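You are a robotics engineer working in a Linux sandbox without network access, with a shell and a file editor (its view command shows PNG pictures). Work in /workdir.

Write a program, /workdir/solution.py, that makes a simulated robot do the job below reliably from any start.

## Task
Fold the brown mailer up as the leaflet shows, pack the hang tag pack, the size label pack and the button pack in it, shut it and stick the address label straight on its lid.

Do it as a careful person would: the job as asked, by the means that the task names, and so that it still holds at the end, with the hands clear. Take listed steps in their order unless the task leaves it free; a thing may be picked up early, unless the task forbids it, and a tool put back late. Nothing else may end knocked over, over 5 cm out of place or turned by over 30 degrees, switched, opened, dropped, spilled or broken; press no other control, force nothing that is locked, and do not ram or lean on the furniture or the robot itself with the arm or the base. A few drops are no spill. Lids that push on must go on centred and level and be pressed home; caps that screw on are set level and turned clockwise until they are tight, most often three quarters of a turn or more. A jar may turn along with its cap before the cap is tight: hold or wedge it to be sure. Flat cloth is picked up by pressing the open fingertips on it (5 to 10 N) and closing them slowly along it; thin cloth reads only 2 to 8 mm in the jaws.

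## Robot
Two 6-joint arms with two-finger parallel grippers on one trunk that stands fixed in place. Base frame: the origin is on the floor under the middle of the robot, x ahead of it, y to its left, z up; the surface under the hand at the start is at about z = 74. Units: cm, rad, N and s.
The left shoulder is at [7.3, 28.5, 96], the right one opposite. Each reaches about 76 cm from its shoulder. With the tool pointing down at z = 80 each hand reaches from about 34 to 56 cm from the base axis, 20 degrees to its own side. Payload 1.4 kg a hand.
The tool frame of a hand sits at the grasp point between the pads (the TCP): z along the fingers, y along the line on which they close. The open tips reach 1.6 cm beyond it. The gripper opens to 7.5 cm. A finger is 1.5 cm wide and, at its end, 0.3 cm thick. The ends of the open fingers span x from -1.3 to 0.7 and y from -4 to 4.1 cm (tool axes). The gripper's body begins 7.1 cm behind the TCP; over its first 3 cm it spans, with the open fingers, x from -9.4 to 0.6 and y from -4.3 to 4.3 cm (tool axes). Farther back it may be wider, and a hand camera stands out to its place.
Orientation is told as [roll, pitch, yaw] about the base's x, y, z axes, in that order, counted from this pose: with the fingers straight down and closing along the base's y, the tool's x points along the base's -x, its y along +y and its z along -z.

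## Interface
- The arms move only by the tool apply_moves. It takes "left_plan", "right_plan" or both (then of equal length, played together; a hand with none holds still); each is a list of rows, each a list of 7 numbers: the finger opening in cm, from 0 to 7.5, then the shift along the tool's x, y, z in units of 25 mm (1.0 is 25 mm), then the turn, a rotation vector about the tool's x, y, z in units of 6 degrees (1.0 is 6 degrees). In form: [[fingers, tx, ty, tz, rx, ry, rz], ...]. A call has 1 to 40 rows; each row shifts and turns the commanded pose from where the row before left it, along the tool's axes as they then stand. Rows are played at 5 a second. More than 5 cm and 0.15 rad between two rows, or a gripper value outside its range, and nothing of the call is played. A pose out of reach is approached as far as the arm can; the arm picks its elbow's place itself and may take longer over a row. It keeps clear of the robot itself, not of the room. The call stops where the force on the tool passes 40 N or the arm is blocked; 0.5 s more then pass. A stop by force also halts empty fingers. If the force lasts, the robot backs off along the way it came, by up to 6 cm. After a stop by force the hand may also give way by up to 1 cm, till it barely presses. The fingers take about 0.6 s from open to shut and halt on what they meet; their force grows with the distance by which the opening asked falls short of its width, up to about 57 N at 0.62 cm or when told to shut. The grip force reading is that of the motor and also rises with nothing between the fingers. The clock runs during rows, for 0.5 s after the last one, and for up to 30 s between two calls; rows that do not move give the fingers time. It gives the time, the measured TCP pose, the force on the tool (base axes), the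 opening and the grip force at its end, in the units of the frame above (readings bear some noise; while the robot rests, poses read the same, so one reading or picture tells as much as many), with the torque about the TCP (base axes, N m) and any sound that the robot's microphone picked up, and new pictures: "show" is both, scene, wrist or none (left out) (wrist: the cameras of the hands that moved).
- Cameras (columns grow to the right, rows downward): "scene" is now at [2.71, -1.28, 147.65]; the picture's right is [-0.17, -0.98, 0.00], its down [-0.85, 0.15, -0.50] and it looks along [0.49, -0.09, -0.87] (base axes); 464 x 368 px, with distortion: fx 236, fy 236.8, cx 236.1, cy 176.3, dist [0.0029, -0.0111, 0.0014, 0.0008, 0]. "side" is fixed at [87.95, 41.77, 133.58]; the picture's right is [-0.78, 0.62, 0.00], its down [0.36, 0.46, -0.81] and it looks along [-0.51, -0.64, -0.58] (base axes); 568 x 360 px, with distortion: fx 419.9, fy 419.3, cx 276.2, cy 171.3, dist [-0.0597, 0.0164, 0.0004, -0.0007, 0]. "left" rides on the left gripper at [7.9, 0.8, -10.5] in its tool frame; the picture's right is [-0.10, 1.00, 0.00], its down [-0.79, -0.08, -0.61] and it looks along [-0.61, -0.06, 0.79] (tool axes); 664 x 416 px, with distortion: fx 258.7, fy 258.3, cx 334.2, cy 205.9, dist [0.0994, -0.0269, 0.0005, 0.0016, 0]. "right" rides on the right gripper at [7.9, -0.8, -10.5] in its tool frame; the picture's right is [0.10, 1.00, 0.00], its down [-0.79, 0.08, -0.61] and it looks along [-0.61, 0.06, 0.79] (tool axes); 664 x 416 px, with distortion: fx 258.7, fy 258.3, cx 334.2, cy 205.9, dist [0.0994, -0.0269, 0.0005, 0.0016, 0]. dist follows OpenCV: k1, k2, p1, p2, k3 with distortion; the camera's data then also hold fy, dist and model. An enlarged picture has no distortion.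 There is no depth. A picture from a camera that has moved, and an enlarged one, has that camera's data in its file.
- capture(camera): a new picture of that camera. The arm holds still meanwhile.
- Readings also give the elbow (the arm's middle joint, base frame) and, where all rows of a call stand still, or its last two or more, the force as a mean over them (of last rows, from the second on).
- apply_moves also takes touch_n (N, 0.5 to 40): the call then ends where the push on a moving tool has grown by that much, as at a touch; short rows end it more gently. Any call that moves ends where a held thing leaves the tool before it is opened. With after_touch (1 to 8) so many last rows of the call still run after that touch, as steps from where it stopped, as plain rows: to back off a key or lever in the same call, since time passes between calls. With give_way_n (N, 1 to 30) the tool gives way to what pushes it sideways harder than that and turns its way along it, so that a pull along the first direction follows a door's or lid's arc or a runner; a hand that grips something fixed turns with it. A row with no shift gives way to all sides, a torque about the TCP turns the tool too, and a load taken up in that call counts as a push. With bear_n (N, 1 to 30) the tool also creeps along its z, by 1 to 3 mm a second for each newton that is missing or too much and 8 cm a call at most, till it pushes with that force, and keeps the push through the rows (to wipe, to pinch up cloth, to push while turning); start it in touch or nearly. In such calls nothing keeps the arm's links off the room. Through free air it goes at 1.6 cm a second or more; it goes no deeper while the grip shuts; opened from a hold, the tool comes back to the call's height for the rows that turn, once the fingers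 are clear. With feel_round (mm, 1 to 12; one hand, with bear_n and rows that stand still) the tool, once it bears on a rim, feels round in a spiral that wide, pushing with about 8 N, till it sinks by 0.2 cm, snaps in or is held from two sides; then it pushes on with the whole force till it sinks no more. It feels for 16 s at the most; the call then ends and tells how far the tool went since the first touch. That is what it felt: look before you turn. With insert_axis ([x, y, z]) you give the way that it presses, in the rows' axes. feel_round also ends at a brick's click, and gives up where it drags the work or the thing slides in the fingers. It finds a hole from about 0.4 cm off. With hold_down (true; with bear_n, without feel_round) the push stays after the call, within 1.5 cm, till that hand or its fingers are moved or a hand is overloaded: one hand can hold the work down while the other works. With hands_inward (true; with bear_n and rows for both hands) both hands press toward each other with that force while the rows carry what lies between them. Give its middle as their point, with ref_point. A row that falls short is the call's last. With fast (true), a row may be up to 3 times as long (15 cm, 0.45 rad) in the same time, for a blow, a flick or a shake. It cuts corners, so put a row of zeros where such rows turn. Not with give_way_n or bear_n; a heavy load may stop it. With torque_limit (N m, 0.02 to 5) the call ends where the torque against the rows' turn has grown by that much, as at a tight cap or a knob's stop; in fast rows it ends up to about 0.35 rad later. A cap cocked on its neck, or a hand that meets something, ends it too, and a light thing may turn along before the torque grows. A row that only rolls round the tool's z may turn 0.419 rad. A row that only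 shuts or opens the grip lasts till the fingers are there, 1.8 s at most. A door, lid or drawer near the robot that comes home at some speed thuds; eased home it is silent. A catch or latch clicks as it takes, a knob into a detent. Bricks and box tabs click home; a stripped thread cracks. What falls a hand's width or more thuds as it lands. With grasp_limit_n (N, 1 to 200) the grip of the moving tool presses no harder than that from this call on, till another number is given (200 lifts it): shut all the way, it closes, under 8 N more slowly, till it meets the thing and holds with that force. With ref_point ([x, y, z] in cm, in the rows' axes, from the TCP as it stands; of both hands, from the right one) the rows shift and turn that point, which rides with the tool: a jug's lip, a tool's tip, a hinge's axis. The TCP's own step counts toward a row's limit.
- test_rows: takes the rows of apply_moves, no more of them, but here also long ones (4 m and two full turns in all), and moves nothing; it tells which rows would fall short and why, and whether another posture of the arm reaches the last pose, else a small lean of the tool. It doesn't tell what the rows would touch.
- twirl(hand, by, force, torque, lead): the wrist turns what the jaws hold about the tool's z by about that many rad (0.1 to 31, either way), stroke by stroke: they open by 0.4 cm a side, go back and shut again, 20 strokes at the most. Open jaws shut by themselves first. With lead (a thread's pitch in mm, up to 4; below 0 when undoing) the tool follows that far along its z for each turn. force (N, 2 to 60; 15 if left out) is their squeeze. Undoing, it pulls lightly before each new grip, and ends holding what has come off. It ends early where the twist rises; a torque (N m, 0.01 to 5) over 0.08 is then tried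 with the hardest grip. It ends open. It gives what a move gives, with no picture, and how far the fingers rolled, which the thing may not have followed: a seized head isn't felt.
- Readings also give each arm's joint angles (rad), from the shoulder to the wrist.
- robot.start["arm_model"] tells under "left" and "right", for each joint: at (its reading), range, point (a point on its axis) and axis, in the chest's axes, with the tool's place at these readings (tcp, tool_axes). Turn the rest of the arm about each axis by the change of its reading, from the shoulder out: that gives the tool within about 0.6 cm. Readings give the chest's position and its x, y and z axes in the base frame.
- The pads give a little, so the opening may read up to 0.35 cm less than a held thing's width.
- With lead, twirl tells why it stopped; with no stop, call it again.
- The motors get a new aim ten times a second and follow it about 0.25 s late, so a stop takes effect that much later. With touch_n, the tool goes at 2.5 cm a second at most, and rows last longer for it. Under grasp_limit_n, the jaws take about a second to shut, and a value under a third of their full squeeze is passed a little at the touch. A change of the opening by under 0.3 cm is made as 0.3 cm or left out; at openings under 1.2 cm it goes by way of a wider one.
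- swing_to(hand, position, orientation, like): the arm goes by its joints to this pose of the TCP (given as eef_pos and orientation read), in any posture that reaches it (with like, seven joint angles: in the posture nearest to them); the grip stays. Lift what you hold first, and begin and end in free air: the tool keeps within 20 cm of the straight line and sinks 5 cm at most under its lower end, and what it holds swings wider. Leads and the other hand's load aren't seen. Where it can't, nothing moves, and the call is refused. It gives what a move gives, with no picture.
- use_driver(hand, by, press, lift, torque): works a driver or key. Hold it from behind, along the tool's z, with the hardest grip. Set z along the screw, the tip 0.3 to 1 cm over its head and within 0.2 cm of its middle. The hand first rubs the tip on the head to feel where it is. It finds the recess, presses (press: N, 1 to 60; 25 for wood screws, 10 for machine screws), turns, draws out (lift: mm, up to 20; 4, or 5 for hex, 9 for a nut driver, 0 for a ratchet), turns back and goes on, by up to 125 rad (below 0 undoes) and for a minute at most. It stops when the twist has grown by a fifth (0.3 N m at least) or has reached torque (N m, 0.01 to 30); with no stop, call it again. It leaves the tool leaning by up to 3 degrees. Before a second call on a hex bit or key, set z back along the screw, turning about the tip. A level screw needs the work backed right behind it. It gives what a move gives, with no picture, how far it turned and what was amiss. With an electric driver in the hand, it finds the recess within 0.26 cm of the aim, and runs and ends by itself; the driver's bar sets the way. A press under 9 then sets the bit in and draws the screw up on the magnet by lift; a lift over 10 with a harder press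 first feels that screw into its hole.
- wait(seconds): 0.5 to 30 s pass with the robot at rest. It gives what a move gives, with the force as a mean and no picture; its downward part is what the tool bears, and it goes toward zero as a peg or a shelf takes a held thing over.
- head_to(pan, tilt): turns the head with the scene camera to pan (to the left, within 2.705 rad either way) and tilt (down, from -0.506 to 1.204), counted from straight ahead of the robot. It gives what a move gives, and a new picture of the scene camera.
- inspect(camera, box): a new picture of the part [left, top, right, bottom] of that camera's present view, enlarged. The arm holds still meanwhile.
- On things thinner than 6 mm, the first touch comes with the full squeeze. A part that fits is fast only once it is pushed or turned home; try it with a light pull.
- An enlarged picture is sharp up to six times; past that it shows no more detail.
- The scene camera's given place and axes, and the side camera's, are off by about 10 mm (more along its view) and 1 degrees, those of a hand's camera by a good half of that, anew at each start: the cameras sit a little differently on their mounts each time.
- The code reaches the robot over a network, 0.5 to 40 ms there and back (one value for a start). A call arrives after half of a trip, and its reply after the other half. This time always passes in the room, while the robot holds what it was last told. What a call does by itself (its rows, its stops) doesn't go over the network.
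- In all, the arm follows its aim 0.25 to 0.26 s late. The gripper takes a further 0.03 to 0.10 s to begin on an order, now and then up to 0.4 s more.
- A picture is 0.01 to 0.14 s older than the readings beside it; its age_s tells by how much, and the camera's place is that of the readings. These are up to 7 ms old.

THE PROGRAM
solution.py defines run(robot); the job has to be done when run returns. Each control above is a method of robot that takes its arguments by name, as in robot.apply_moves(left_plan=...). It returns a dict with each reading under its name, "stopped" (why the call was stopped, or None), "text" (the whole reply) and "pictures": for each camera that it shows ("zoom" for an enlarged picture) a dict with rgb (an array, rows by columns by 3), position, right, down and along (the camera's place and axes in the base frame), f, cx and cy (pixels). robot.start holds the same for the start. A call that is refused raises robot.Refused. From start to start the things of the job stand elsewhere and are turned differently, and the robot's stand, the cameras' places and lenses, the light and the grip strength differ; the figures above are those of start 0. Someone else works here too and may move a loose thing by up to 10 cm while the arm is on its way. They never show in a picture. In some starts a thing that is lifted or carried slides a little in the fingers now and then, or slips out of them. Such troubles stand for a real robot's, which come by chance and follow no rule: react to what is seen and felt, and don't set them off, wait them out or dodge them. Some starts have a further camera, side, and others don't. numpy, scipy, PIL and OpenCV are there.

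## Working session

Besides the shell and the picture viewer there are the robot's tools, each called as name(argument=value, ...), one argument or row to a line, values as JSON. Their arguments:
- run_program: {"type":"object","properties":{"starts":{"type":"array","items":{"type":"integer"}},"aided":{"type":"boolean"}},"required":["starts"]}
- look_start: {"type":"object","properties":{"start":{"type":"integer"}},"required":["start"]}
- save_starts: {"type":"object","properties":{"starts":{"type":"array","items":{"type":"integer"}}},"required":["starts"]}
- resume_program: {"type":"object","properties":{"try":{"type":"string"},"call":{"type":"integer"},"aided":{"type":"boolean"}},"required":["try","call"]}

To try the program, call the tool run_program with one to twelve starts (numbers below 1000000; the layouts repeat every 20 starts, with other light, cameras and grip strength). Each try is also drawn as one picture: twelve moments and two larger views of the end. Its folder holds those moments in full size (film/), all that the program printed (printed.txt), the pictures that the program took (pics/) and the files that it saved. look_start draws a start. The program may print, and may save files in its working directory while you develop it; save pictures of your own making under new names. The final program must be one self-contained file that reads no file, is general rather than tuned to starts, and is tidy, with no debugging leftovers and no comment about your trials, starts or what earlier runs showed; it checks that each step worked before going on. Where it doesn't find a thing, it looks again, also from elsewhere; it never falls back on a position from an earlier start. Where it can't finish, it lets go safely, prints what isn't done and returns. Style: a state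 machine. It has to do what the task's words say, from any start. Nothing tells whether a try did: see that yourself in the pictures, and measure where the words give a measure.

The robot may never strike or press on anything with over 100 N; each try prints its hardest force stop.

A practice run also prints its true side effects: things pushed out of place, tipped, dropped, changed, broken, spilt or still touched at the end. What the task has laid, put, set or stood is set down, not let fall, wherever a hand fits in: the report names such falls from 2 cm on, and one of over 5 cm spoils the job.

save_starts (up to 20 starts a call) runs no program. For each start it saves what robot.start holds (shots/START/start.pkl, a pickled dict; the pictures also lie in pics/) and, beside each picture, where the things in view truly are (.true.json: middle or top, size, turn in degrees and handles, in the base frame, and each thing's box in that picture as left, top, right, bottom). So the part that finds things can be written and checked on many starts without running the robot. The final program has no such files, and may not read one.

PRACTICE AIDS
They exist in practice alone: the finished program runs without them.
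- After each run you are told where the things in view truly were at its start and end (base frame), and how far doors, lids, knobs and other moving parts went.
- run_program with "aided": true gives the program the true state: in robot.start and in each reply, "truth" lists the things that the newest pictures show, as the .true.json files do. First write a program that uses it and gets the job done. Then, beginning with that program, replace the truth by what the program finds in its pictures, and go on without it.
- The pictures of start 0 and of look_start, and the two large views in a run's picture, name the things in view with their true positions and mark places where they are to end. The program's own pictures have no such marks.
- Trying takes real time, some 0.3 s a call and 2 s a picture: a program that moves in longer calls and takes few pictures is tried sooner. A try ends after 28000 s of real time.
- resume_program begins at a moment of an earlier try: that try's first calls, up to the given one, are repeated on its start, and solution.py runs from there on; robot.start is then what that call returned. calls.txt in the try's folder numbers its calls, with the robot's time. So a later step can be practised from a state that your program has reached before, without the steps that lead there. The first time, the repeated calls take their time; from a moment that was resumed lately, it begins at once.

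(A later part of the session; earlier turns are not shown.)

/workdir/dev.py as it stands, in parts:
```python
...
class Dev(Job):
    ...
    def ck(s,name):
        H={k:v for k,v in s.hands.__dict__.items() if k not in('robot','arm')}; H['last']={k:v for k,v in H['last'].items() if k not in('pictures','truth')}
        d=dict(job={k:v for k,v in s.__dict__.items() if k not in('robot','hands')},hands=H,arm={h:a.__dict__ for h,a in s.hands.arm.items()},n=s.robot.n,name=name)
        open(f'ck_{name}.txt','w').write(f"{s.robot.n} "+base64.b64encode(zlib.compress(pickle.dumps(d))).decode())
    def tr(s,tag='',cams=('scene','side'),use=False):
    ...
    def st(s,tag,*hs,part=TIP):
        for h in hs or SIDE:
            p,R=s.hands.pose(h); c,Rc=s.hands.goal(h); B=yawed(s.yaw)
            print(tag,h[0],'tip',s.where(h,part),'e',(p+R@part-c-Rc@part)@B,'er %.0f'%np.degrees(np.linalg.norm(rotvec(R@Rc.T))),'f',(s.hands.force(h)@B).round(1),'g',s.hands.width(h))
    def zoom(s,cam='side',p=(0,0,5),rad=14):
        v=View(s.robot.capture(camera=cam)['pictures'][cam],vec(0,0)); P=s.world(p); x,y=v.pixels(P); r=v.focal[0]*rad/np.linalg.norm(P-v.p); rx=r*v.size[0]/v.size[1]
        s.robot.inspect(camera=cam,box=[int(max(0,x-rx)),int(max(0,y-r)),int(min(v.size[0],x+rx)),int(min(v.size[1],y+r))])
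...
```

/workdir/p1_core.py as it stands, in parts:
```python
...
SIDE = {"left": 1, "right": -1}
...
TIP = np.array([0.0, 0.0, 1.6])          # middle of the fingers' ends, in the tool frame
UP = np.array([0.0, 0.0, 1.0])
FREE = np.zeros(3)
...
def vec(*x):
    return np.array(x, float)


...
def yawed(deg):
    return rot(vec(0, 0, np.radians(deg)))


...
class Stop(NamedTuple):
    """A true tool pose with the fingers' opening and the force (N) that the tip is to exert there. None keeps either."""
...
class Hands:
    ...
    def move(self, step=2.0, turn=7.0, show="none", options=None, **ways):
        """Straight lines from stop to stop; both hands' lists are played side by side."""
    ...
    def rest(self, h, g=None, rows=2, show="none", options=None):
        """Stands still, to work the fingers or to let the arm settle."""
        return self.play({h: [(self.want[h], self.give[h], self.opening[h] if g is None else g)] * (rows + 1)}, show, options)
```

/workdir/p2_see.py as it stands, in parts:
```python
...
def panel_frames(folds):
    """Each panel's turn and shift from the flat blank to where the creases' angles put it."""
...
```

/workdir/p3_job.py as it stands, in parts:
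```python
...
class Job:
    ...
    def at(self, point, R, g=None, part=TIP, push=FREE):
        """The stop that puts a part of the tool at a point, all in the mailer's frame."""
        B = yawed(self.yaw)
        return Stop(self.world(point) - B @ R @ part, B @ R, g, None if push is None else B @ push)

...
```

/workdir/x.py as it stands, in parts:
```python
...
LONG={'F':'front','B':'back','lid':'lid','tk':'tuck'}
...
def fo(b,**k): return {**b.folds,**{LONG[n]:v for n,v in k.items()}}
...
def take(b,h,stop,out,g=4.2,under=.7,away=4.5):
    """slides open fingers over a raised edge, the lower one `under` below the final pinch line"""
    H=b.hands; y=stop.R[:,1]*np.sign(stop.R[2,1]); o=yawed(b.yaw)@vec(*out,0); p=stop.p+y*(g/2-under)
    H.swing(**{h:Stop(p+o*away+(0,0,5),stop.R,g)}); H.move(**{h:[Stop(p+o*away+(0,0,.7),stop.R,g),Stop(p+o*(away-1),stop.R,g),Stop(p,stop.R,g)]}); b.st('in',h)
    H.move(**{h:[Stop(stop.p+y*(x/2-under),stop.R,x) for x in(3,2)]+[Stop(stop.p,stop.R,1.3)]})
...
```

```bash
cd /workdir && cat p2_see.py && cat dev.py && cat xl.py && cat b.sh && cat x1.py && cat ck2.py && cat t3.py t4.py && python3 tab.py
```

```text
# ---------------------------------------------------------------- the mailer's shape

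def both_sides(half):
    return half + [(u, -v) for u, v in half[::-1]]


def panel_table():
    """name: (parent, point on the crease, crease axis, outline), all on the flat blank."""
    notch = [(-11.85 + 1.05 * s, 1.05 * c) for c, s in map(cos_sin, (90, 60, 30, 0))]
    corner = [(26.0 + 2.45 * s, 4.8 + 2.45 * c) for c, s in map(cos_sin, (0, 22, 45, 68, 90))]
    panels = {
        "base": (None, (0, 0), (0, 1), both_sides([(-5.67, 8.83), (5.67, 8.83)])),
        "front": ("base", (-5.67, 0), (0, 1), both_sides(notch + [(-11.85, 8.5), (-5.67, 8.5)])),
        "back": ("base", (5.67, 0), (0, -1), both_sides([(5.67, 8.5), (11.97, 8.5)])),
        "lid": ("back", (11.97, 0), (0, -1), both_sides([(11.97, 7.66), (22.9, 7.66)])),
        "tuck": ("lid", (22.95, 0), (0, -1), both_sides([(22.95, 7.25)] + corner)),
    }
    ear = [(5.98, 8.5), (5.98, 13.4), (6.3, 13.65), (10.15, 13.65), (11.5, 11.3), (11.75, 8.5)]
    inner = [(5.35, 15.81), (5.1, 21.8), (4.05, 21.8), (3.9, 22.1), (2.1, 22.1), (1.9, 21.8)]
    wing = [(12.15, 7.66), (12.4, 8.6), (12.8, 9.6), (13.5, 10.6), (15.0, 12.0), (16.7, 13.0), (20.3, 13.0), (22.25, 7.66)]
    for side, s in SIDE.items():
        for name, parent, crease, outline in (
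                ("front ear", "front", 8.5, [(-u, v) for u, v in ear]),
                ("back ear", "back", 8.5, ear),
                ("outer", "base", 8.83, [(-5.8, 8.83), (-5.8, 15.1), (5.8, 15.1), (5.8, 8.83)]),
                ("top", side + " outer", 15.14, [(-5.4, 15.14), (-5.4, 15.81), (5.4, 15.81), (5.4, 15.14)]),
                ("inner", side + " top", 15.81, inner + [(-u, v) for u, v in inner[::-1]]),
                ("wing", "lid", 7.66, wing)):
            panels[f"{side} {name}"] = (parent, (0, s * crease), (s, 0), [(u, s * v) for u, v in outline])
    return panels


PANELS = panel_table()
CARD = 0.3
GRID, GRID_ORIGIN = 20, vec(22, 30)      # cells per cm, and the base's middle, in maps of the flat blank


def panel_frames(folds):
    """Each panel's turn and shift from the flat blank to where the creases' angles put it."""
    frames = {"base": (np.eye(3), np.zeros(3))}
    for name, (parent, point, axis, _) in PANELS.items():
        if parent:
            (R, t), pivot = frames[parent], vec(*point, CARD / 2)
            turn = rot(vec(*axis, 0) * np.radians(folds[name]))
            frames[name] = R @ turn, t + R @ (pivot - turn @ pivot)
    return frames


def outline_map():
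    """Signed distance from the flat blank's outline, negative inside."""
    inside = np.zeros((60 * GRID, 60 * GRID), np.uint8)
    for *_, outline in PANELS.values():
        cv2.fillPoly(inside, [np.round((np.array(outline) + GRID_ORIGIN) * GRID).astype(np.int32)], 1)
    inside = cv2.morphologyEx(inside, cv2.MORPH_CLOSE, np.ones((7, 7)))
    signed = cv2.distanceTransform(1 - inside, cv2.DIST_L2, 5) - cv2.distanceTransform(inside, cv2.DIST_L2, 5)
    return cv2.GaussianBlur(signed / GRID, (0, 0), 1)


OUTLINE = outline_map()


# ---------------------------------------------------------------- pictures

CARD_TINT = vec(0.43, 0.19)              # ln(R/B) and ln(R/G), over those of the table


def sample(image, xy):
    flat = xy.reshape(xy.shape[0], -1, 2).astype(np.float32)
    out = cv2.remap(image, flat[..., 0], flat[..., 1], cv2.INTER_LINEAR, borderMode=cv2.BORDER_REPLICATE)
    return out.reshape(xy.shape[:-1] + image.shape[2:])


class View:
    """A picture with its camera's pose, as brightness and tint relative to the table."""

    def __init__(self, picture, white=None):
        self.rgb = picture["rgb"]
        self.size = vec(self.rgb.shape[1], self.rgb.shape[0])
        self.p = vec(*picture["position"])
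        self.R = Rotation.from_matrix(np.array([picture["right"], picture["down"], picture["along"]]).T).as_matrix()
        self.focal = vec(picture["f"], picture.get("fy", picture["f"]))
        self.middle = vec(picture["cx"], picture["cy"])
        self.lens = vec(*picture.get("dist", [0] * 5))
        log = np.log(cv2.GaussianBlur(self.rgb.astype(np.float32), (0, 0), 0.8) + 4)
        self.light = log.mean(-1)
        tint = np.stack([log[..., 0] - log[..., 2], log[..., 0] - log[..., 1]], -1)
        self.white = self.table_tint(tint) if white is None else white
        self.tint = (tint - self.white).astype(np.float32)

    def table_tint(self, tint):
        spots = np.mgrid[30:60:0.5, -40:20:0.5, TABLE:TABLE + 1].reshape(3, -1).T
        pixels = self.pixels(spots[self.shows(spots)])
        light, tint = sample(self.light, pixels), sample(tint, pixels)
        tint = tint[light > np.percentile(light, 60)]
        return np.median(tint[tint[:, 0] < np.percentile(tint[:, 0], 10) + 0.15], 0)

    def pixels(self, points, pose=None):
        p, R = pose or (self.p, self.R)
        d = (points - p) @ R
        depth = np.maximum(d[..., 2], 1e-3)
        x, y = np.clip(d[..., 0] / depth, -1.6, 1.6), np.clip(d[..., 1] / depth, -1.2, 1.2)
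        k1, k2, p1, p2, k3 = self.lens
        r = x * x + y * y
        gain = 1 + r * (k1 + r * (k2 + r * k3))
        bent = [x * gain + 2 * p1 * x * y + p2 * (r + 2 * x * x), y * gain + p1 * (r + 2 * y * y) + 2 * p2 * x * y]
        return np.stack(bent, -1) * self.focal + self.middle

    def shows(self, points, border=2):
        pixels = self.pixels(points)
        return ((pixels > border) & (pixels < self.size - 1 - border)).all(-1) & ((points - self.p) @ self.R[:, 2] > 1)

    def rays(self, pixels):
        """Directions in the camera's own axes."""
        K = np.array([[self.focal[0], 0, self.middle[0]], [0, self.focal[1], self.middle[1]], [0, 0, 1]])
        flat = cv2.undistortPoints(np.asarray(pixels, float).reshape(-1, 1, 2), K, self.lens)[:, 0]
        return np.c_[flat, np.ones(len(flat))]

    def on_level(self, pixels, z):
        d = self.rays(pixels) @ self.R.T
        return self.p + d * ((z - self.p[2]) / np.minimum(d[:, 2], -0.02))[:, None]

    def brown(self):
        off = self.tint - CARD_TINT
        mask = ((off[..., 0] > -0.22) & (off[..., 0] < 0.25) & (abs(off[..., 1] - 0.42 * off[..., 0]) < 0.08)).astype(np.uint8)
        return cv2.morphologyEx(cv2.morphologyEx(mask, cv2.MORPH_OPEN, np.ones((3, 3))), cv2.MORPH_CLOSE, np.ones((3, 3)))

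    def card_rim(self):
        """Rays to where the largest stretches of card end against the table."""
        count, labels, stats, _ = cv2.connectedComponentsWithStats(self.brown())
        if count < 2:
            return np.zeros((0, 3))
        area = stats[1:, cv2.CC_STAT_AREA]
        mask = np.isin(labels, 1 + np.flatnonzero(area > 0.2 * area.max())).astype(np.uint8)
        rim = np.vstack([c[:, 0] for c in cv2.findContours(mask, cv2.RETR_EXTERNAL, cv2.CHAIN_APPROX_NONE)[0]])[::2].astype(float)
        soft = cv2.GaussianBlur(mask.astype(np.float32), (0, 0), 2)
        out = -np.stack([sample(cv2.Sobel(soft, -1, 1, 0), rim), sample(cv2.Sobel(soft, -1, 0, 1), rim)], -1)
        out /= np.linalg.norm(out, axis=1)[:, None] + 1e-9
        beyond = rim + 5 * out
        free = ((rim > 4) & (rim < self.size - 5)).all(1) & (sample(self.tint, beyond)[:, 0] < 0.15)
        free &= sample(self.light, beyond) > sample(self.light, rim - 6 * out) - 0.1
        return self.rays((rim + 0.5 * out)[free]) if free.any() else np.zeros((0, 3))


def rim_miss(rays, p, R, centre, yaw):
    """How far rays from a camera pass the outline of a flat blank (cm, as seen from about 20 cm)."""
    B = yawed(yaw)
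    d, eye = rays @ R.T @ B, (p - centre) @ B
    drop = np.minimum(d[:, 2], -0.05)
    miss = [sample(OUTLINE, ((eye + d * ((z - eye[2]) / drop)[:, None])[:, :2] + GRID_ORIGIN) * GRID) for z in (0, CARD)]
    return np.minimum(*miss) * np.maximum(0.6, 20 * drop / -eye[2]) * np.sqrt(-drop / np.linalg.norm(d, axis=1))


def finger_ends(g):
    """The two fingers' corners that stand out farthest in the hand camera's picture."""
    return np.array([(0.6, s * (g / 2 + 0.19), 1.6) for s in (1, -1)])


def find_finger_ends(views, guesses):
    """Where those corners are, in pictures whose background changes while the fingers stay."""
    red = np.percentile([v.rgb[..., 0] for v in views], 75, axis=0).astype(np.float32)
    found = []
    for x, y in np.round(guesses).astype(int):
        patch = cv2.resize(cv2.GaussianBlur(red[y - 25:y + 30, x - 30:x + 30], (0, 0), 0.5), None, fx=4, fy=4, interpolation=cv2.INTER_CUBIC)
        level = (np.percentile(patch, 4) + np.percentile(patch, 60)) / 2
        _, labels, stats, _ = cv2.connectedComponentsWithStats((patch < level).astype(np.uint8))
        rows, columns = np.nonzero(labels == 1 + stats[1:, cv2.CC_STAT_AREA].argmax())
        found.append((vec(columns[rows <= rows.min() + 6].mean(), rows.min() - 0.5) + 0.5) / 4 - 0.5 + (x - 30, y - 25))
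    return np.array(found)


def mounted(mount, errors):
    """A hand camera's true place and axes in the tool frame."""
    return mount[0] + errors[15:18], rot(errors[18:21]) @ mount[1]


def fit_arm(arm, shots, mount, width, centre, yaw):
    """An arm's errors from its camera's (view, joints) of the flat blank; also the share of rim that fits."""
    first = shots[0][0]
    ends = find_finger_ends([view for view, _ in shots], first.pixels(finger_ends(width), mount))
    rims = [(view.card_rim(), q) for view, q in shots]
    rims = [(rays, q) for rays, q in rims if len(rays) > 30]
    if len(rims) < 4:
        return arm.errors, 0.0

    def camera(q, errors):
        (p, R), (place, axes) = arm.true_pose(q, errors), mounted(mount, errors)
        return p + R @ place, R @ axes

    def linearised(errors):
        parts = [slopes(lambda x: 0.02 * (first.pixels(finger_ends(width), mounted(mount, x)) - ends).ravel(), errors, [1e-4] * 21)] * 600
        for rays, q in rims:
            parts.append(through_pose(lambda p, R: rim_miss(rays, p, R, centre, yaw), lambda x: camera(q, x), errors))
        return np.concatenate([e for e, _ in parts]), np.vstack([J for _, J in parts])

    errors = robust_fit(linearised, Arm.USUAL, Arm.SPREAD, [3, 3, 2, 2, 1, 1, 0.5, 0.5, 0.3, 0.3, 0.2, 0.2, 0.15, 0.15], 0.6)
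    return errors, np.mean([np.mean(abs(rim_miss(rays, *camera(q, errors), centre, yaw)) < 0.2) for rays, q in rims])


def search_blank(view):
    """The flat blank's rough place and turn in a head picture, and the share of it that shows."""
    cell, low = 0.5, vec(-15, -70)
    grid = np.mgrid[0:240, 0:280].transpose(1, 2, 0) * cell + low
    spots = np.dstack([grid, np.full(grid.shape[:2], TABLE)])
    seen = sample(view.brown().astype(np.float32), view.pixels(spots)) * view.shows(spots)
    patch = np.mgrid[-62:63, -62:63].transpose(1, 2, 0) * cell
    best = (-np.inf,)
    for yaw in range(-180, 180, 4):
        signed = sample(OUTLINE, (patch @ yawed(yaw)[:2, :2] + GRID_ORIGIN) * GRID)
        shape = np.where(signed < 0, 1.0, np.where(signed < 2, -1.0, 0.0)).astype(np.float32)
        score = cv2.matchTemplate(seen.astype(np.float32), shape, cv2.TM_CCORR) / (signed < 0).sum()
        at = np.unravel_index(score.argmax(), score.shape)
        best = max(best, (score.max(), yaw, *((vec(*at) + 62) * cell + low)))
    return vec(best[2], best[3], TABLE), float(best[1]), best[0]


def head_pose(view, errors):
    return view.p + view.R @ errors[:3], view.R @ rot(errors[3:])


def fit_blank(view, centre, yaw, with_head):
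    """The flat blank's exact place and turn, a correction of the head camera, and the share of rim that fits."""
    rays = view.card_rim()
    if len(rays) < 30:
        return centre, yaw, np.zeros(6), 0.0

    def camera(x):
        (p, R), B = head_pose(view, x[3:]), yawed(x[2])
        return (p - vec(x[0], x[1], TABLE)) @ B, B.T @ R

    def residual(p, R):
        return rim_miss(rays, p, R, np.zeros(3), 0.0)

    spread = np.r_[5, 5, 10, np.r_[[1.0] * 3, np.radians([1.0] * 3)] * (1 if with_head else 1e-3)]
    x = robust_fit(lambda x: through_pose(residual, camera, x), np.r_[centre[:2], yaw, np.zeros(6)], spread,
                   [2, 1, 1, 0.5, 0.3, 0.2, 0.15, 0.1, 0.1], 0.2)
    return vec(x[0], x[1], TABLE), x[2], x[3:], np.mean(abs(residual(*camera(x))) < 0.2)

# ---------------------------------------------------------------- DEV ONLY
import pickle,base64,zlib
np.set_printoptions(precision=2,suppress=True,linewidth=200)
SHORT={'front wall':'F','back wall':'B','left front ear':'lfe','right front ear':'rfe','left back ear':'lbe','right back ear':'rbe','left outer wall':'lo','left wall top':'lt','left inner wall':'li','right outer wall':'ro','right wall top':'rt','right inner wall':'ri','lid':'lid','tuck flap':'tk','left lid wing':'lw','right lid wing':'rw'}
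class Counting:
    def __init__(s,r): s._r=r; s.n=0; s.start=r.start; s.Refused=r.Refused
    def __getattr__(s,k):
        f=getattr(s._r,k)
        def g(**kw):
            s.n+=1; r=f(**kw)
            if r.get('stopped'): print('   STOP',s.n,r['stopped'][:260])
            for l in r.get('text','').split('\n'):
                if 'sound' in l.lower() or 'heard' in l.lower(): print('   SOUND',s.n,l[:90])
            return r
        return g
class Dev(Job):
    def __init__(s,robot):
        ck=globals().get('CKPT'); robot=Counting(robot); s.T={}; s.now={}
        if not ck: Job.__init__(s,robot); s.name=None; return
        d=pickle.loads(zlib.decompress(base64.b64decode(ck))); s.__dict__.update(d['job']); s.robot=robot; robot.n=d['n']; s.name=d['name']
        s.hands=object.__new__(Hands); s.hands.__dict__.update(d['hands']); s.hands.robot=robot; s.hands.arm={}
        for h in SIDE: a=s.hands.arm[h]=object.__new__(Arm); a.__dict__.update(d['arm'][h])
        if 'aim' in d['hands']: s.hands.want=s.hands.__dict__.pop('aim'); s.hands.give={h:np.zeros(6) for h in SIDE}
        if np.abs(vec(*robot.start['right_eef_pos'])-s.hands.last['right_eef_pos']).max()>.3 or np.abs(vec(*robot.start['left_eef_pos'])-s.hands.last['left_eef_pos']).max()>.3:
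            s.hands.last=robot.start; print('resynced')
            for h in SIDE: s.hands.resync(h); s.hands.opening[h]=min(7.5,s.hands.width(h))
    def ck(s,name):
        H={k:v for k,v in s.hands.__dict__.items() if k not in('robot','arm')}; H['last']={k:v for k,v in H['last'].items() if k not in('pictures','truth')}
        d=dict(job={k:v for k,v in s.__dict__.items() if k not in('robot','hands')},hands=H,arm={h:a.__dict__ for h,a in s.hands.arm.items()},n=s.robot.n,name=name)
        open(f'ck_{name}.txt','w').write(f"{s.robot.n} "+base64.b64encode(zlib.compress(pickle.dumps(d))).decode())
    def tr(s,tag='',cams=('scene','side'),use=False):
        T={}
        for c in cams: T.update({t['name'].replace('brown mailer ',''):t for t in s.robot.capture(camera=c).get('truth',[])})
        s.T=T; s.now.update({v:T[k]['now'] for k,v in SHORT.items() if k in T}); t=T.get('brown mailer')
        print('>>',tag,(t['centre'],t['yaw']+90,t['tilt']) if t else '?',' '.join(f"{v}={T[k]['now']:.0f}" for k,v in SHORT.items() if k in T and abs(T[k]['now'])>0.6))
        if use:
            for k in SHORT:
                if k in T: s.folds[k.replace(' wall top',' top').replace(' wall','').replace(' flap','').replace('lid wing','wing')]=T[k]['now']
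        if t and use:
            if not hasattr(s,'gauge'): s.gauge=s.centre-vec(*t['centre'][:2],74),s.yaw-t['yaw']-90
            s.centre=vec(*t['centre'][:2],74)+s.gauge[0]; s.yaw=t['yaw']+90+s.gauge[1]
    def st(s,tag,*hs,part=TIP):
        for h in hs or SIDE:
            p,R=s.hands.pose(h); c,Rc=s.hands.goal(h); B=yawed(s.yaw)
            print(tag,h[0],'tip',s.where(h,part),'e',(p+R@part-c-Rc@part)@B,'er %.0f'%np.degrees(np.linalg.norm(rotvec(R@Rc.T))),'f',(s.hands.force(h)@B).round(1),'g',s.hands.width(h))
    def zoom(s,cam='side',p=(0,0,5),rad=14):
        v=View(s.robot.capture(camera=cam)['pictures'][cam],vec(0,0)); P=s.world(p); x,y=v.pixels(P); r=v.focal[0]*rad/np.linalg.norm(P-v.p); rx=r*v.size[0]/v.size[1]
        s.robot.inspect(camera=cam,box=[int(max(0,x-rx)),int(max(0,y-r)),int(min(v.size[0],x+rx)),int(min(v.size[1],y+r))])
    def go(s,h,*a,step=2,options=None,**k): return s.hands.move(step=step,options=options,**{h:s.at(*a,**k)})
    def way(s,h,pts,R,g=None,part=TIP,push=FREE,**k): return s.hands.move(**k,**{h:[s.at(p,R,g,part,push) for p in pts]})

C=vec(.6,0,1.6)
LONG={'F':'front','B':'back','lid':'lid','tk':'tuck'}
for a_,b_ in(('l','left'),('r','right')):
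    for c_,d_ in(('fe','front ear'),('be','back ear'),('o','outer'),('t','top'),('i','inner'),('w','wing')): LONG[a_+c_]=b_+' '+d_
def fo(b,**k): return {**b.folds,**{LONG[n]:v for n,v in k.items()}}
def hold(b,h,p,R,g=3,n=15):
    b.way(h,[vec(*p,2),vec(*p,.3)],R,g,C); b.go(h,vec(*p,.3),R,g,C,push=vec(0,0,-n))
def rider(b,panel,pt,R,**at):
    """tool pose that rides with a panel: R holds at folds `at`"""
    panel=LONG.get(panel,panel); Rf=panel_frames(fo(b,**at))[panel][0].T@R
    def f(g=None,back=0,push=FREE,part=TIP,**k):
        Q,t=panel_frames(fo(b,**k))[panel]; return b.at(Q@(vec(*pt)-back*Rf[:,2])+t,Q@Rf,g,part,push)
    return f
def pry(b,h,hinge,out,L,R,tops=(19,36),rests=(0,7),press=18,limit=7,x=.6,dbg=False):
    H=b.hands; hinge=vec(*hinge,.3); out=vec(*out,0); s=-np.sign(R[:,1]@out); A=lambda g:vec(x,s*g/2,1.6); ax=np.cross(out,UP); dn=vec(0,0,-press)
    p=hinge-(7.5-L-.55)*out; R0=rot(ax*np.radians(-1))@R
    H.swing(**{h:b.at(p+(0,0,4),R0,7.5,A(7.5))}); b.way(h,[p+(0,0,1),p],R0,7.5,A(7.5))
    for top,rest in zip(tops,rests):
        b.go(h,p,R0,7.5,A(7.5),dn)
        H.rest(h,0,1,options=dict(grasp_limit_n=limit)); g=H.width(h); b.st('shut',h,part=A(g)); p1=b.where(h,A(g)); p1[2]=.3; d=g-L
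        way=[]
        for a in np.linspace(0,top,int(top/6)+1)[1:]:
            c,sn=cos_sin(a); way.append(b.at(p1,rot(ax*np.radians(a))@R,0,A(d*c+np.sqrt(L*L-(d*sn)**2)),dn))
        H.move(**{h:way}); b.st('turned',h,part=A(H.width(h)))
        if dbg: b.tr('',[h])
        H.move(options=dict(grasp_limit_n=200),**{h:b.at(p1,rot(ax*np.radians(top*.4))@R,0,A(g),dn)}) if 0 else 0
        H.rest(h,7.5,1,options=dict(grasp_limit_n=200))
        b.go(h,p+(0,0,.6),rot(ax*np.radians(top))@R,7.5,A(7.5))
        if top!=tops[-1]: b.tr('',[h],True); b.go(h,p+(0,0,.6),R0,7.5,A(7.5))
    b.go(h,p+(0,0,6),R0,7.5,A(7.5))
def fork(b,h,wall,th,c,dip,g=None,r=3.6,s=3.7,off=(0,0,0),push=FREE,cam=1):
    sg=-1 if wall=='F' else 1; ct,st=cos_sin(th); rh=vec(sg*ct,0,st); S=SIDE[h]
    d=yawed(-S*c-b.yaw)@vec(cos_sin(dip)[0],0,-cos_sin(dip)[1]); y=unit(np.cross(d,rh)); x=np.cross(y,d)
    if cam*x@rh>0: x,y=-x,-y
    e=-unit(d-(d@rh)*rh); p=vec(sg*5.67,S*8.5,.15)+r*rh+s*e
    return b.at(p+off,np.c_[x,y,d],g,vec(-.6,0,.3),push)
def take(b,h,stop,out,g=4.2,under=.7,away=4.5):
    """slides open fingers over a raised edge, the lower one `under` below the final pinch line"""
    H=b.hands; y=stop.R[:,1]*np.sign(stop.R[2,1]); o=yawed(b.yaw)@vec(*out,0); p=stop.p+y*(g/2-under)
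    H.swing(**{h:Stop(p+o*away+(0,0,5),stop.R,g)}); H.move(**{h:[Stop(p+o*away+(0,0,.7),stop.R,g),Stop(p+o*(away-1),stop.R,g),Stop(p,stop.R,g)]}); b.st('in',h)
    H.move(**{h:[Stop(stop.p+y*(x/2-under),stop.R,x) for x in(3,2)]+[Stop(stop.p,stop.R,1.3)]})
#!/bin/bash
# b.sh exp.py [RUN ckname]
cd /workdir; cat p1_core.py p2_see.py p3_job.py dev.py $1 > solution.py
if [ -n "$2" ]; then d=$(ls -d runs/$2* | tail -1); read n c < <(cat $d/ck_$3.txt; echo); echo "CKPT='$c'" >> solution.py; echo "try $(basename $d) call $n"; fi
python3 -m py_compile solution.py
def run(robot):
    b=Dev(robot); H=b.hands; h='right'
    RL=tool('left',0,30,90)
    H.swing(left=b.at((0,18.5,5),RL,7.5,C)); hold(b,'left',(0,18.5),RL,7.5,18)
    take(b,h,fork(b,h,'B',0,88,34),(0,-1)); b.tr('in',[h])
    H.rest(h,0.1,1); b.st('grip',h); b.ck('bgrip')
    T=[0,45,90,130,155]; f=lambda a,**k: fork(b,h,'B',a,np.interp(a,T,[88,85,85,72,60]),np.interp(a,T,[34,34,37,35,33]),**k)
    for A in ([15,30,45],[60,75,90],[105,120,135],[145,155]):
        H.move(right=[f(a) for a in A]); b.st(str(A[-1]),h); b.tr('',['side']); b.zoom(p=(3,-8,5),rad=14)
    H.move(right=[f(a) for a in (145,130,115,100,85)])
    H.rest(h,2,1); H.move(right=f(85,off=(0,-7,1))); b.tr('rel',use=True); b.ck('B')
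# pose checker with the new names
from off import *
import geom, chk as _c
from geom import sheet
LONG={'F':'front','B':'back','lid':'lid','tk':'tuck'}
for a,b in(('l','left'),('r','right')):
    for c,d in(('fe','front ear'),('be','back ear'),('o','outer'),('t','top'),('i','inner'),('w','wing')): LONG[a+c]=b+' '+d
def on(panel,pt,ang):
    f={n:0 for n in PANELS}; f.update({LONG[k]:v for k,v in ang.items()}); R,t=panel_frames(f)[LONG.get(panel,panel)]; return R@vec(*pt)+t
chk=_c.chk
def aim(h,az,el,roll=0):
    """told for the left hand: pointing to compass az, el below the horizon, camera on top at roll 0; roll>0 turns camera to the pointing direction's left"""
    s=SIDE[h]; return yawed(s*az)@ahead(90-el)@down(s*roll)
from ck2 import *
def riding(h,panel,pt,psi,cam,ang):
    """tool along -outward of a side flap, tilted psi towards the crease side; cam=+1: camera to -u (flat)"""
    S=SIDE[h]; f={n:0 for n in PANELS}; f.update({LONG[k]:v for k,v in ang.items()}); Q,t=panel_frames(f)[LONG[panel]]
    d=yawed(-S*psi)@vec(0,-S,0); x=np.cross(UP,d); x*=-cam*np.sign(x[0]); return Q@vec(pt[0],S*pt[1],.15)+t,Q@np.c_[x,np.cross(d,x),d]
def margin(h,c,yaw,p,R,part=TIP):
    B=yawed(yaw); q,m=H.arm[h].solve(vec(*c,74)+B@(p-R@part),B@R,H.want[h]); d=np.abs(H.arm[h].limits-q[:,None]).min(1)
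    return '  --- ' if m>.05 else f' j{d.argmin()}:{d.min():.1f}'
if __name__=='__main__':
 SCH=[(0,0,32),(25,0,20),(50,0,10),(90,0,0),(130,-10,-8),(150,-20,-14),(167,-26,-20)]
 for c,yaw in(((30,0),0),((35,0),0),((39,0),0),((42,3),0),((36,-10),0),((35,0),-15),((39,0),-15),((42,3),-15),((36,-10),-15)):
  for psi in(-10,5):
    print(c,yaw,psi,''.join(margin('right',c,yaw,*riding('right','rw',(19,10.3),psi,1,dict(B=a,lid=l,rw=w))) for a,l,w in SCH),'| pry',
      [''.join(margin('right',c,yaw,vec(18.5,-6,.3),leftward(-l)@ahead(s)@down(180),vec(.6,3.75,1.6)) for l in(0,36)) for s in(25,40)] if psi>0 else '')
 ims=[]
 for a,l,w in SCH:
    ang=dict(B=a,lid=l,rw=w); chk(str(a),ang,L=((0,18.5,.3),tool('left',0,40,90),7.5),R=(*riding('right','rw',(19,10.3),5,1,ang),.3),c=(37,0,74),ims=ims,views=((215,20),),skip=('rw','li'))
from t3 import *
import geom
def lowest(p,R,h='right'):
    return min(o.V[:,2].min() for o in geom.hand(h,p-R@TIP,R,.3) if o.name not in('tip','fin'))
def ear(h,wall,th,phi,psi,cam,r,s):
    sg=-1 if wall=='F' else 1; e=h[0]+('fe' if wall=='F' else 'be')
    return riding(h,e,(sg*(5.67+r),8.5+s),psi*sg,cam*sg,{wall:th,e:phi})
if __name__=='__main__':
 ST={'B1':('right','B',10,1,3,2.8,[(0,35),(30,33),(50,38),(65,55)]),
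  'B2':('right','B',31,1,3.7,3.2,[(29,30),(60,15),(90,2),(120,-5),(140,-13),(155,-20),(165,-25)]),
  'F1':('right','F',5,-1,4,2.8,[(0,35),(30,38),(50,50),(62,65)]),
  'F2':('right','F',33,1,3,2.8,[(28,25),(60,12),(90,2),(120,-5),(150,-16),(168,-26)])}
 for k in('F1','F2'): ST[k+'L']=('left',)+ST[k][1:]
 for k,(h,w,psi,cam,r,s,sch) in ST.items():
  P=[ear(h,w,a,f,psi,cam,r,s) for a,f in sch]
  print(k,'low',np.array([lowest(*p,h) for p in P]),'compass',np.array([np.degrees(np.arctan2(p[1][1,2],p[1][0,2])) for p in P]).round())
  for c,yaw in(((35,0),-12),((38,0),-12),((42,0),-12),((36,-6),-15),((38,0),0)):
    B=yawed(yaw); pl=min(geom.dist(geom.arm(h,vec(*c,74)+B@(p-R@TIP),B@R,.3)[0],geom.PLAT)[0] for p,R in P[:2])
    print('   ',c,yaw,''.join(margin(h,c,yaw,*p) for p in P),'plat %.1f'%pl)
 0 | [36.6, -10.0, 74.1] -100 | [48.3, -44.8, 74.8] -17 | [51.9, -33.3, 74.8] 96 | [41.6, -34.4, 74.8] -129 | [55.2, 16.0, 81.5] -66  [17.6, 11.3, 0.3] [[9.0, 4.5, 1.7], [8.0, 4.5, 1.7], [7.0, 4.2, 1.7]] 
 1 | [36.6, 4.3, 74.1] -87 | [54.5, -18.2, 74.8] 172 | [40.6, -36.2, 74.8] -42 | [58.3, -32.1, 74.8] 170 | [49.5, 27.3, 81.5] -107  [17.6, 11.3, 0.3] [[9.0, 4.5, 1.7], [8.0, 4.5, 1.7], [7.0, 4.2, 1.7]] 
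 2 | [25.5, -2.3, 74.1] -96 | [39.0, -32.9, 74.8] 47 | [52.4, -30.7, 74.8] -74 | [24.0, -33.9, 74.8] -62 | [46.4, 27.2, 81.5] -109  [17.6, 11.3, 0.3] [[9.0, 4.5, 1.7], [8.0, 4.5, 1.7], [7.0, 4.2, 1.7]] 
 3 | [34.1, -11.2, 74.1] -82 | [38.6, -40.7, 74.8] 157 | [51.0, -29.2, 74.8] -43 | [22.4, -32.6, 74.8] -121 | [43.8, 24.6, 81.5] -97  [17.6, 11.3, 0.3]  
 4 | [38.0, -3.7, 74.1] -127 | [46.7, -35.3, 74.8] -75 | [64.9, -29.2, 74.8] 131 | [36.4, -32.3, 74.8] -118 | [52.1, 21.1, 81.5] -96  [17.6, 11.3, 0.3]  
 5 | [33.2, 3.2, 74.1] -105 | [57.9, -18.5, 74.8] -118 | [41.3, -28.3, 74.8] 16 | [28.8, -24.4, 74.8] 23 | [46.8, 27.4, 81.5] -67  [17.6, 11.3, 0.3]  
 6 | [42.5, 4.9, 74.1] -91 | [53.8, -18.3, 74.8] -93 | [64.3, -17.3, 74.8] 109 | [42.9, -37.3, 74.8] -13 | [51.5, 26.0, 81.5] -100  [17.6, 11.3, 0.3]  
 7 | [44.1, 2.3, 74.1] -88 | [51.4, -30.1, 74.8] -30 | [59.5, -17.1, 74.8] -83 | [31.9, -20.0, 74.8] 162 | [60.1, 31.6, 81.5] -116  [17.6, 11.3, 0.3]  
 8 | [39.3, 2.0, 74.1] -83 | [46.1, -33.8, 74.8] -62 | [57.6, -24.2, 74.8] -120 | [67.1, -19.1, 74.8] 32 | [51.5, 24.6, 81.5] -96  [17.6, 11.3, 0.3]  
 9 | [39.2, 0.7, 74.1] -84 | [48.7, -31.8, 74.8] 155 | [55.3, -17.5, 74.8] -117 | [30.2, -20.9, 74.8] -93 | [50.1, 25.4, 81.5] -56  [17.6, 11.3, 0.3]  
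10 | [38.8, 2.1, 74.1] -89 | [52.0, -21.9, 74.8] 55 | [52.2, -33.2, 74.8] 134 | [34.8, -28.5, 74.8] -106 | [56.8, 24.7, 81.5] -63  [17.6, 11.3, 0.3]  
11 | [51.0, -2.3, 74.1] 30 | [46.2, -30.6, 74.8] -24 | [64.8, -24.6, 74.8] -66 | [31.5, -25.2, 74.8] 102 | [58.3, 26.5, 81.5] -90  [17.6, 11.3, 0.3]  
12 | [43.3, 2.2, 74.1] -95 | [50.1, -26.4, 74.8] -69 | [59.8, -18.9, 74.8] 42 | [30.1, -30.5, 74.8] -67 | [50.5, 25.9, 81.5] -54  [17.6, 11.3, 0.3]  
['address label', 'brown mailer', 'brown mailer front wall', 'brown mailer inside', 'brown mailer left inner wall', 'brown mailer right back ear', 'brown mailer right front ear', 'brown mailer right inner wall', 'brown mailer right outer wall', 'brown mailer right wall top', 'button pack', 'hang tag pack', 'label feeder', 'shirt tray', 'size label pack', 'yellow t-shirt']
13 | [26.7, 4.0, 74.1] -95 | [29.6, -31.1, 74.8] 45 | [52.3, -17.0, 74.8] 117 | [38.4, -19.0, 74.8] 73 | [50.3, 24.2, 81.5] -60  [17.6, 11.3, 0.3]  
14 | [41.5, -3.3, 74.1] -79 | [57.6, -28.7, 74.8] -165 | [74.4, -24.7, 74.8] 171 | [37.8, -33.5, 74.8] 111 | [54.2, 25.5, 81.5] -53  [17.6, 11.3, 0.3]  
15 | [31.3, -1.1, 74.1] -94 | [40.5, -29.0, 74.8] -95 | [49.7, -23.5, 74.8] 9 | [56.5, -35.0, 74.8] 73 | [52.9, 27.6, 81.5] -66  [17.6, 11.3, 0.3]  
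16 | [38.9, 0.1, 74.1] -74 | [60.8, -13.8, 74.8] -13 | [53.7, -36.6, 74.8] -85 | [36.2, -25.5, 74.8] -64 | [54.8, 28.9, 81.5] -74  [17.6, 11.3, 0.3]  
17 | [25.3, 1.1, 74.1] -89 | [59.2, -18.5, 74.8] -172 | [46.0, -37.0, 74.8] 10 | [42.9, -21.6, 74.8] 34 | [49.9, 25.8, 81.5] -75  [17.6, 11.3, 0.3]  
18 | [33.7, 3.9, 74.1] -97 | [46.3, -34.6, 74.8] 18 | [53.3, -19.7, 74.8] -31 | [35.5, -38.2, 74.8] -109 | [50.9, 26.5, 81.5] -91  [17.6, 11.3, 0.3]  
19 | [34.7, -0.9, 74.1] -70 | [54.9, -34.7, 74.8] 83 | [45.6, -31.8, 74.8] 4 | [55.1, -15.5, 74.8] 143 | [49.0, 27.0, 81.5] -93  [17.6, 11.3, 0.3]  
```

View /workdir/v/a.png

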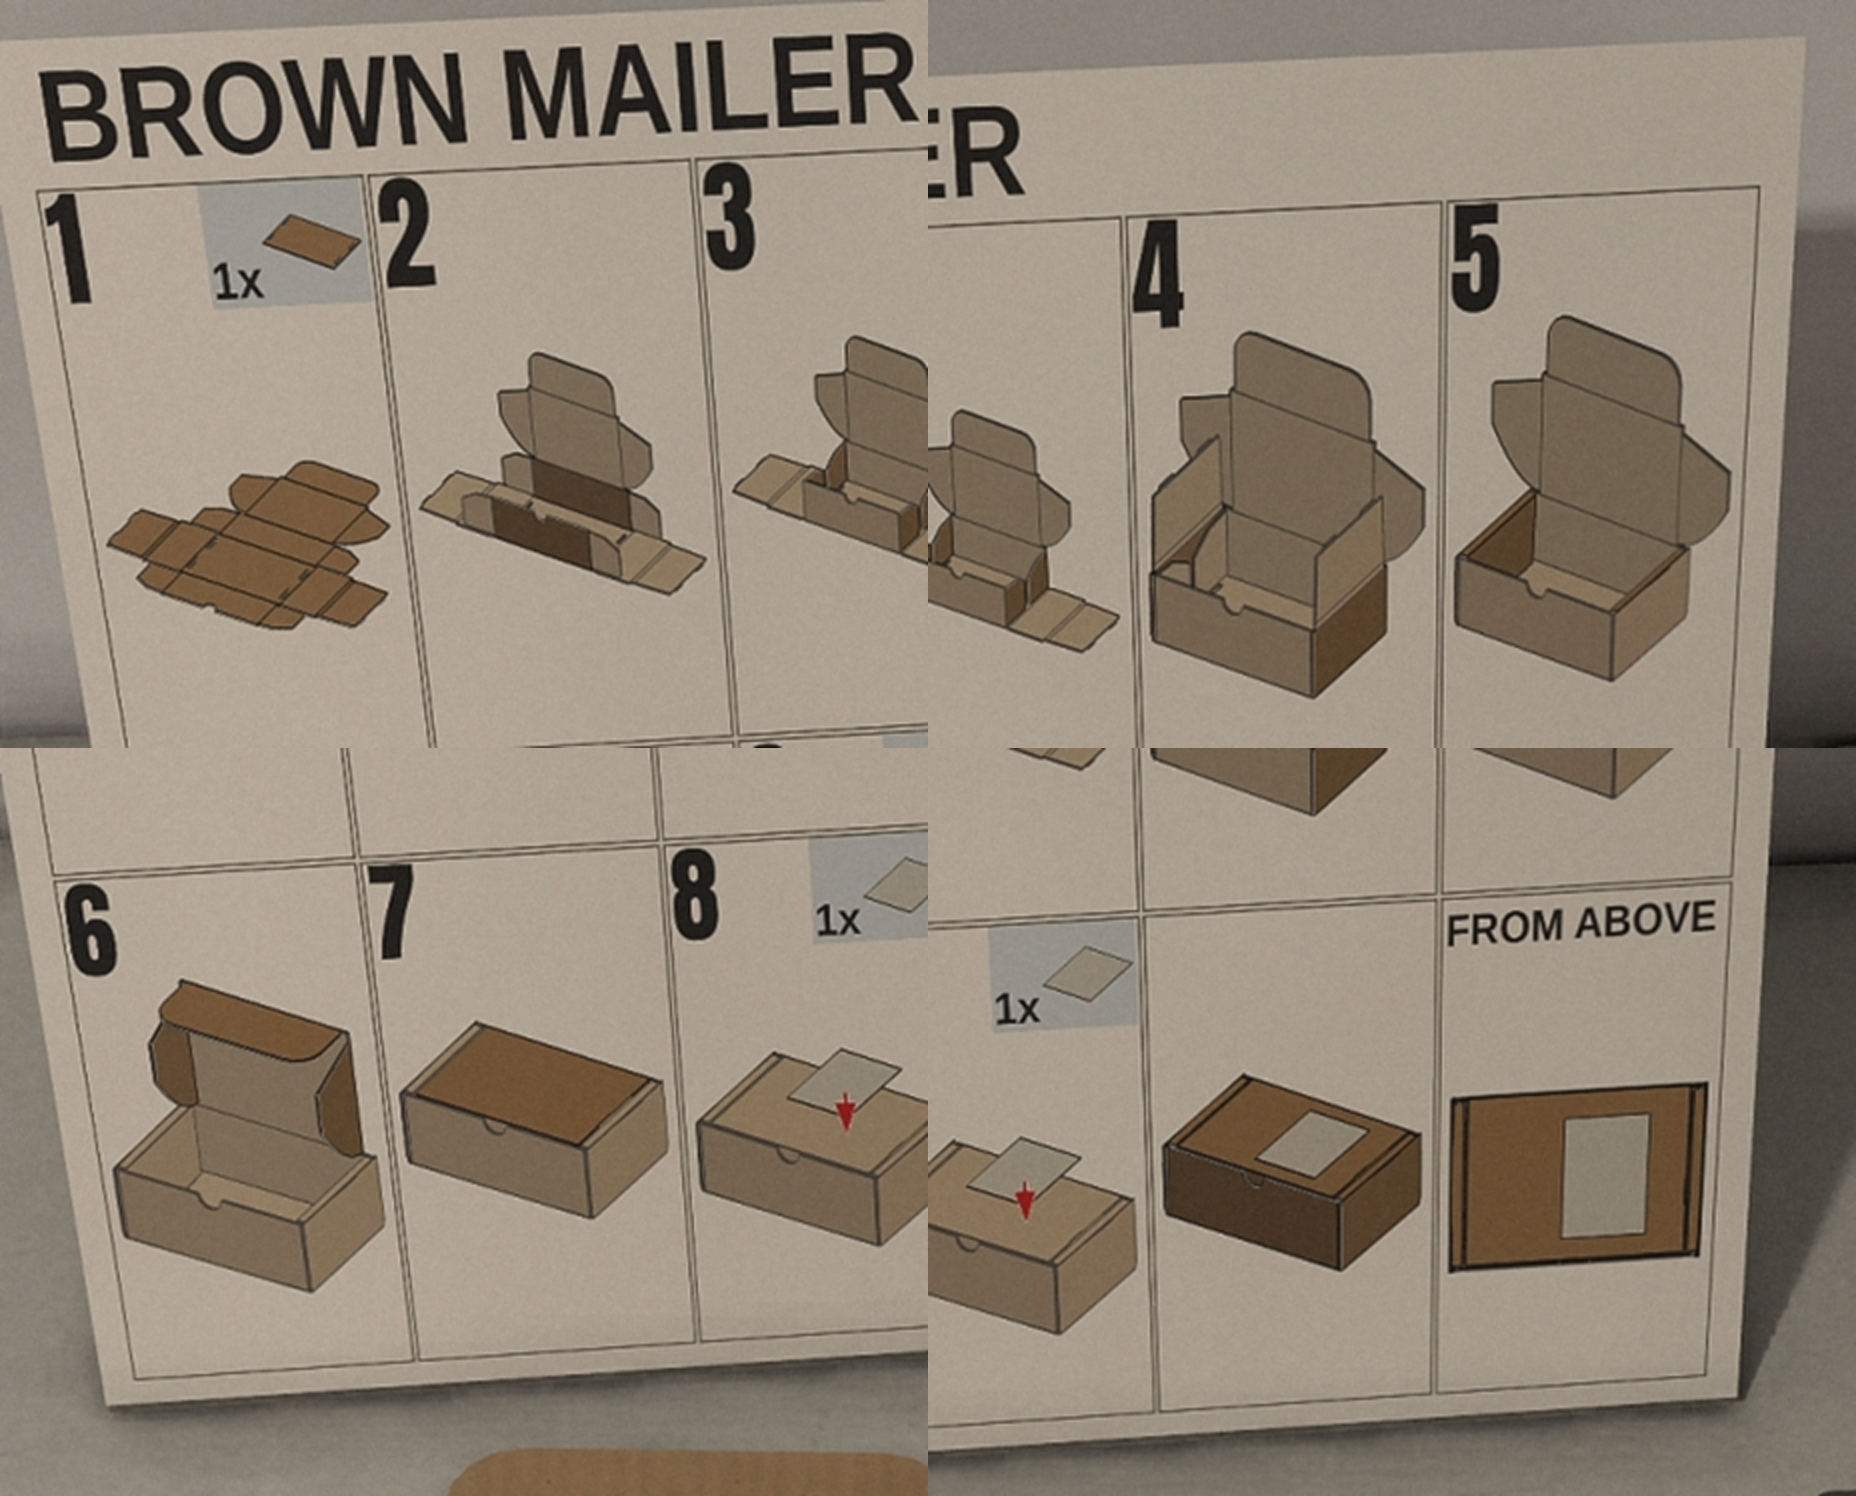

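```bash
cd /workdir
cat >> xl.py <<'EOF'
def earp(b,h,wall,th,phi,psi,r,s,g=None,push=FREE,cam=1):
    sg=-1 if wall=='F' else 1; S=SIDE[h]; e=h[0]+('fe' if wall=='F' else 'be'); Q,t=panel_frames(fo(b,**{wall:th,e:phi}))[LONG[e]]
    d=yawed(-S*psi*sg)@vec(0,-S,0); x=np.cross(UP,d); x*=-cam*sg*np.sign(x[0])
    return b.at(Q@vec(sg*(5.67+r),S*(8.5+s),.15)+t,Q@np.c_[x,np.cross(d,x),d],g,TIP,push)
def sched(S,a0,a1,n):
    S=np.array(S,float); return [(a,np.interp(a,S[:,0],S[:,1])) for a in np.linspace(a0,a1,n+1)[1:]]
EOF
cat > x1.py <<'EOF'
def run(robot):
    b=Dev(robot); H=b.hands; h='right'; dn=vec(0,0,-4)
    B1=[(0,35),(30,33),(50,38),(65,55)]; B2=[(29,30),(60,15),(90,2),(120,-5),(140,-13),(158,-20)]
    f1=lambda a,p,**k: earp(b,h,'B',a,p,10,3,2.8,**k); f2=lambda a,p,**k: earp(b,h,'B',a,p,31,3.7,3.2,**k)
    take(b,h,f1(0,35),(0,-1)); H.rest(h,0,1); b.st('grip',h); b.tr('in',[h])
    H.move(right=[f1(*x,push=dn) for x in sched(B1,0,65,5)]); b.st('65',h); b.tr('',['side']); b.zoom(p=(6,-8,4),rad=14)
    H.move(right=[f1(*x,push=dn/2) for x in sched(B1,65,30,3)]); H.rest(h,1.5,1); H.move(right=f2(29,30)); b.tr('regrip',[h,'side'])
    H.rest(h,0,1); b.st('grip',h); b.ck('b2')
    for a0,a1 in((29,90),(90,130),(130,158)):
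        H.move(right=[f2(*x,push=dn) for x in sched(B2,a0,a1,4)]); b.st(str(a1),h); b.tr('',['side']); b.zoom(p=(3,-8,5),rad=16)
    H.move(right=[f2(*x,push=dn/2) for x in sched(B2,158,86,5)]); H.rest(h,1.5,1); s=f2(86,4); H.move(right=Stop(s.p-5*s.R[:,2],s.R)); b.tr('rel',use=True); b.ck('B'); b.zoom(p=(3,0,8),rad=20)
EOF
cat xl.py x1.py > x.py; ./b.sh x.py 043 bear
```

```text
try 043_start9 call 66
```

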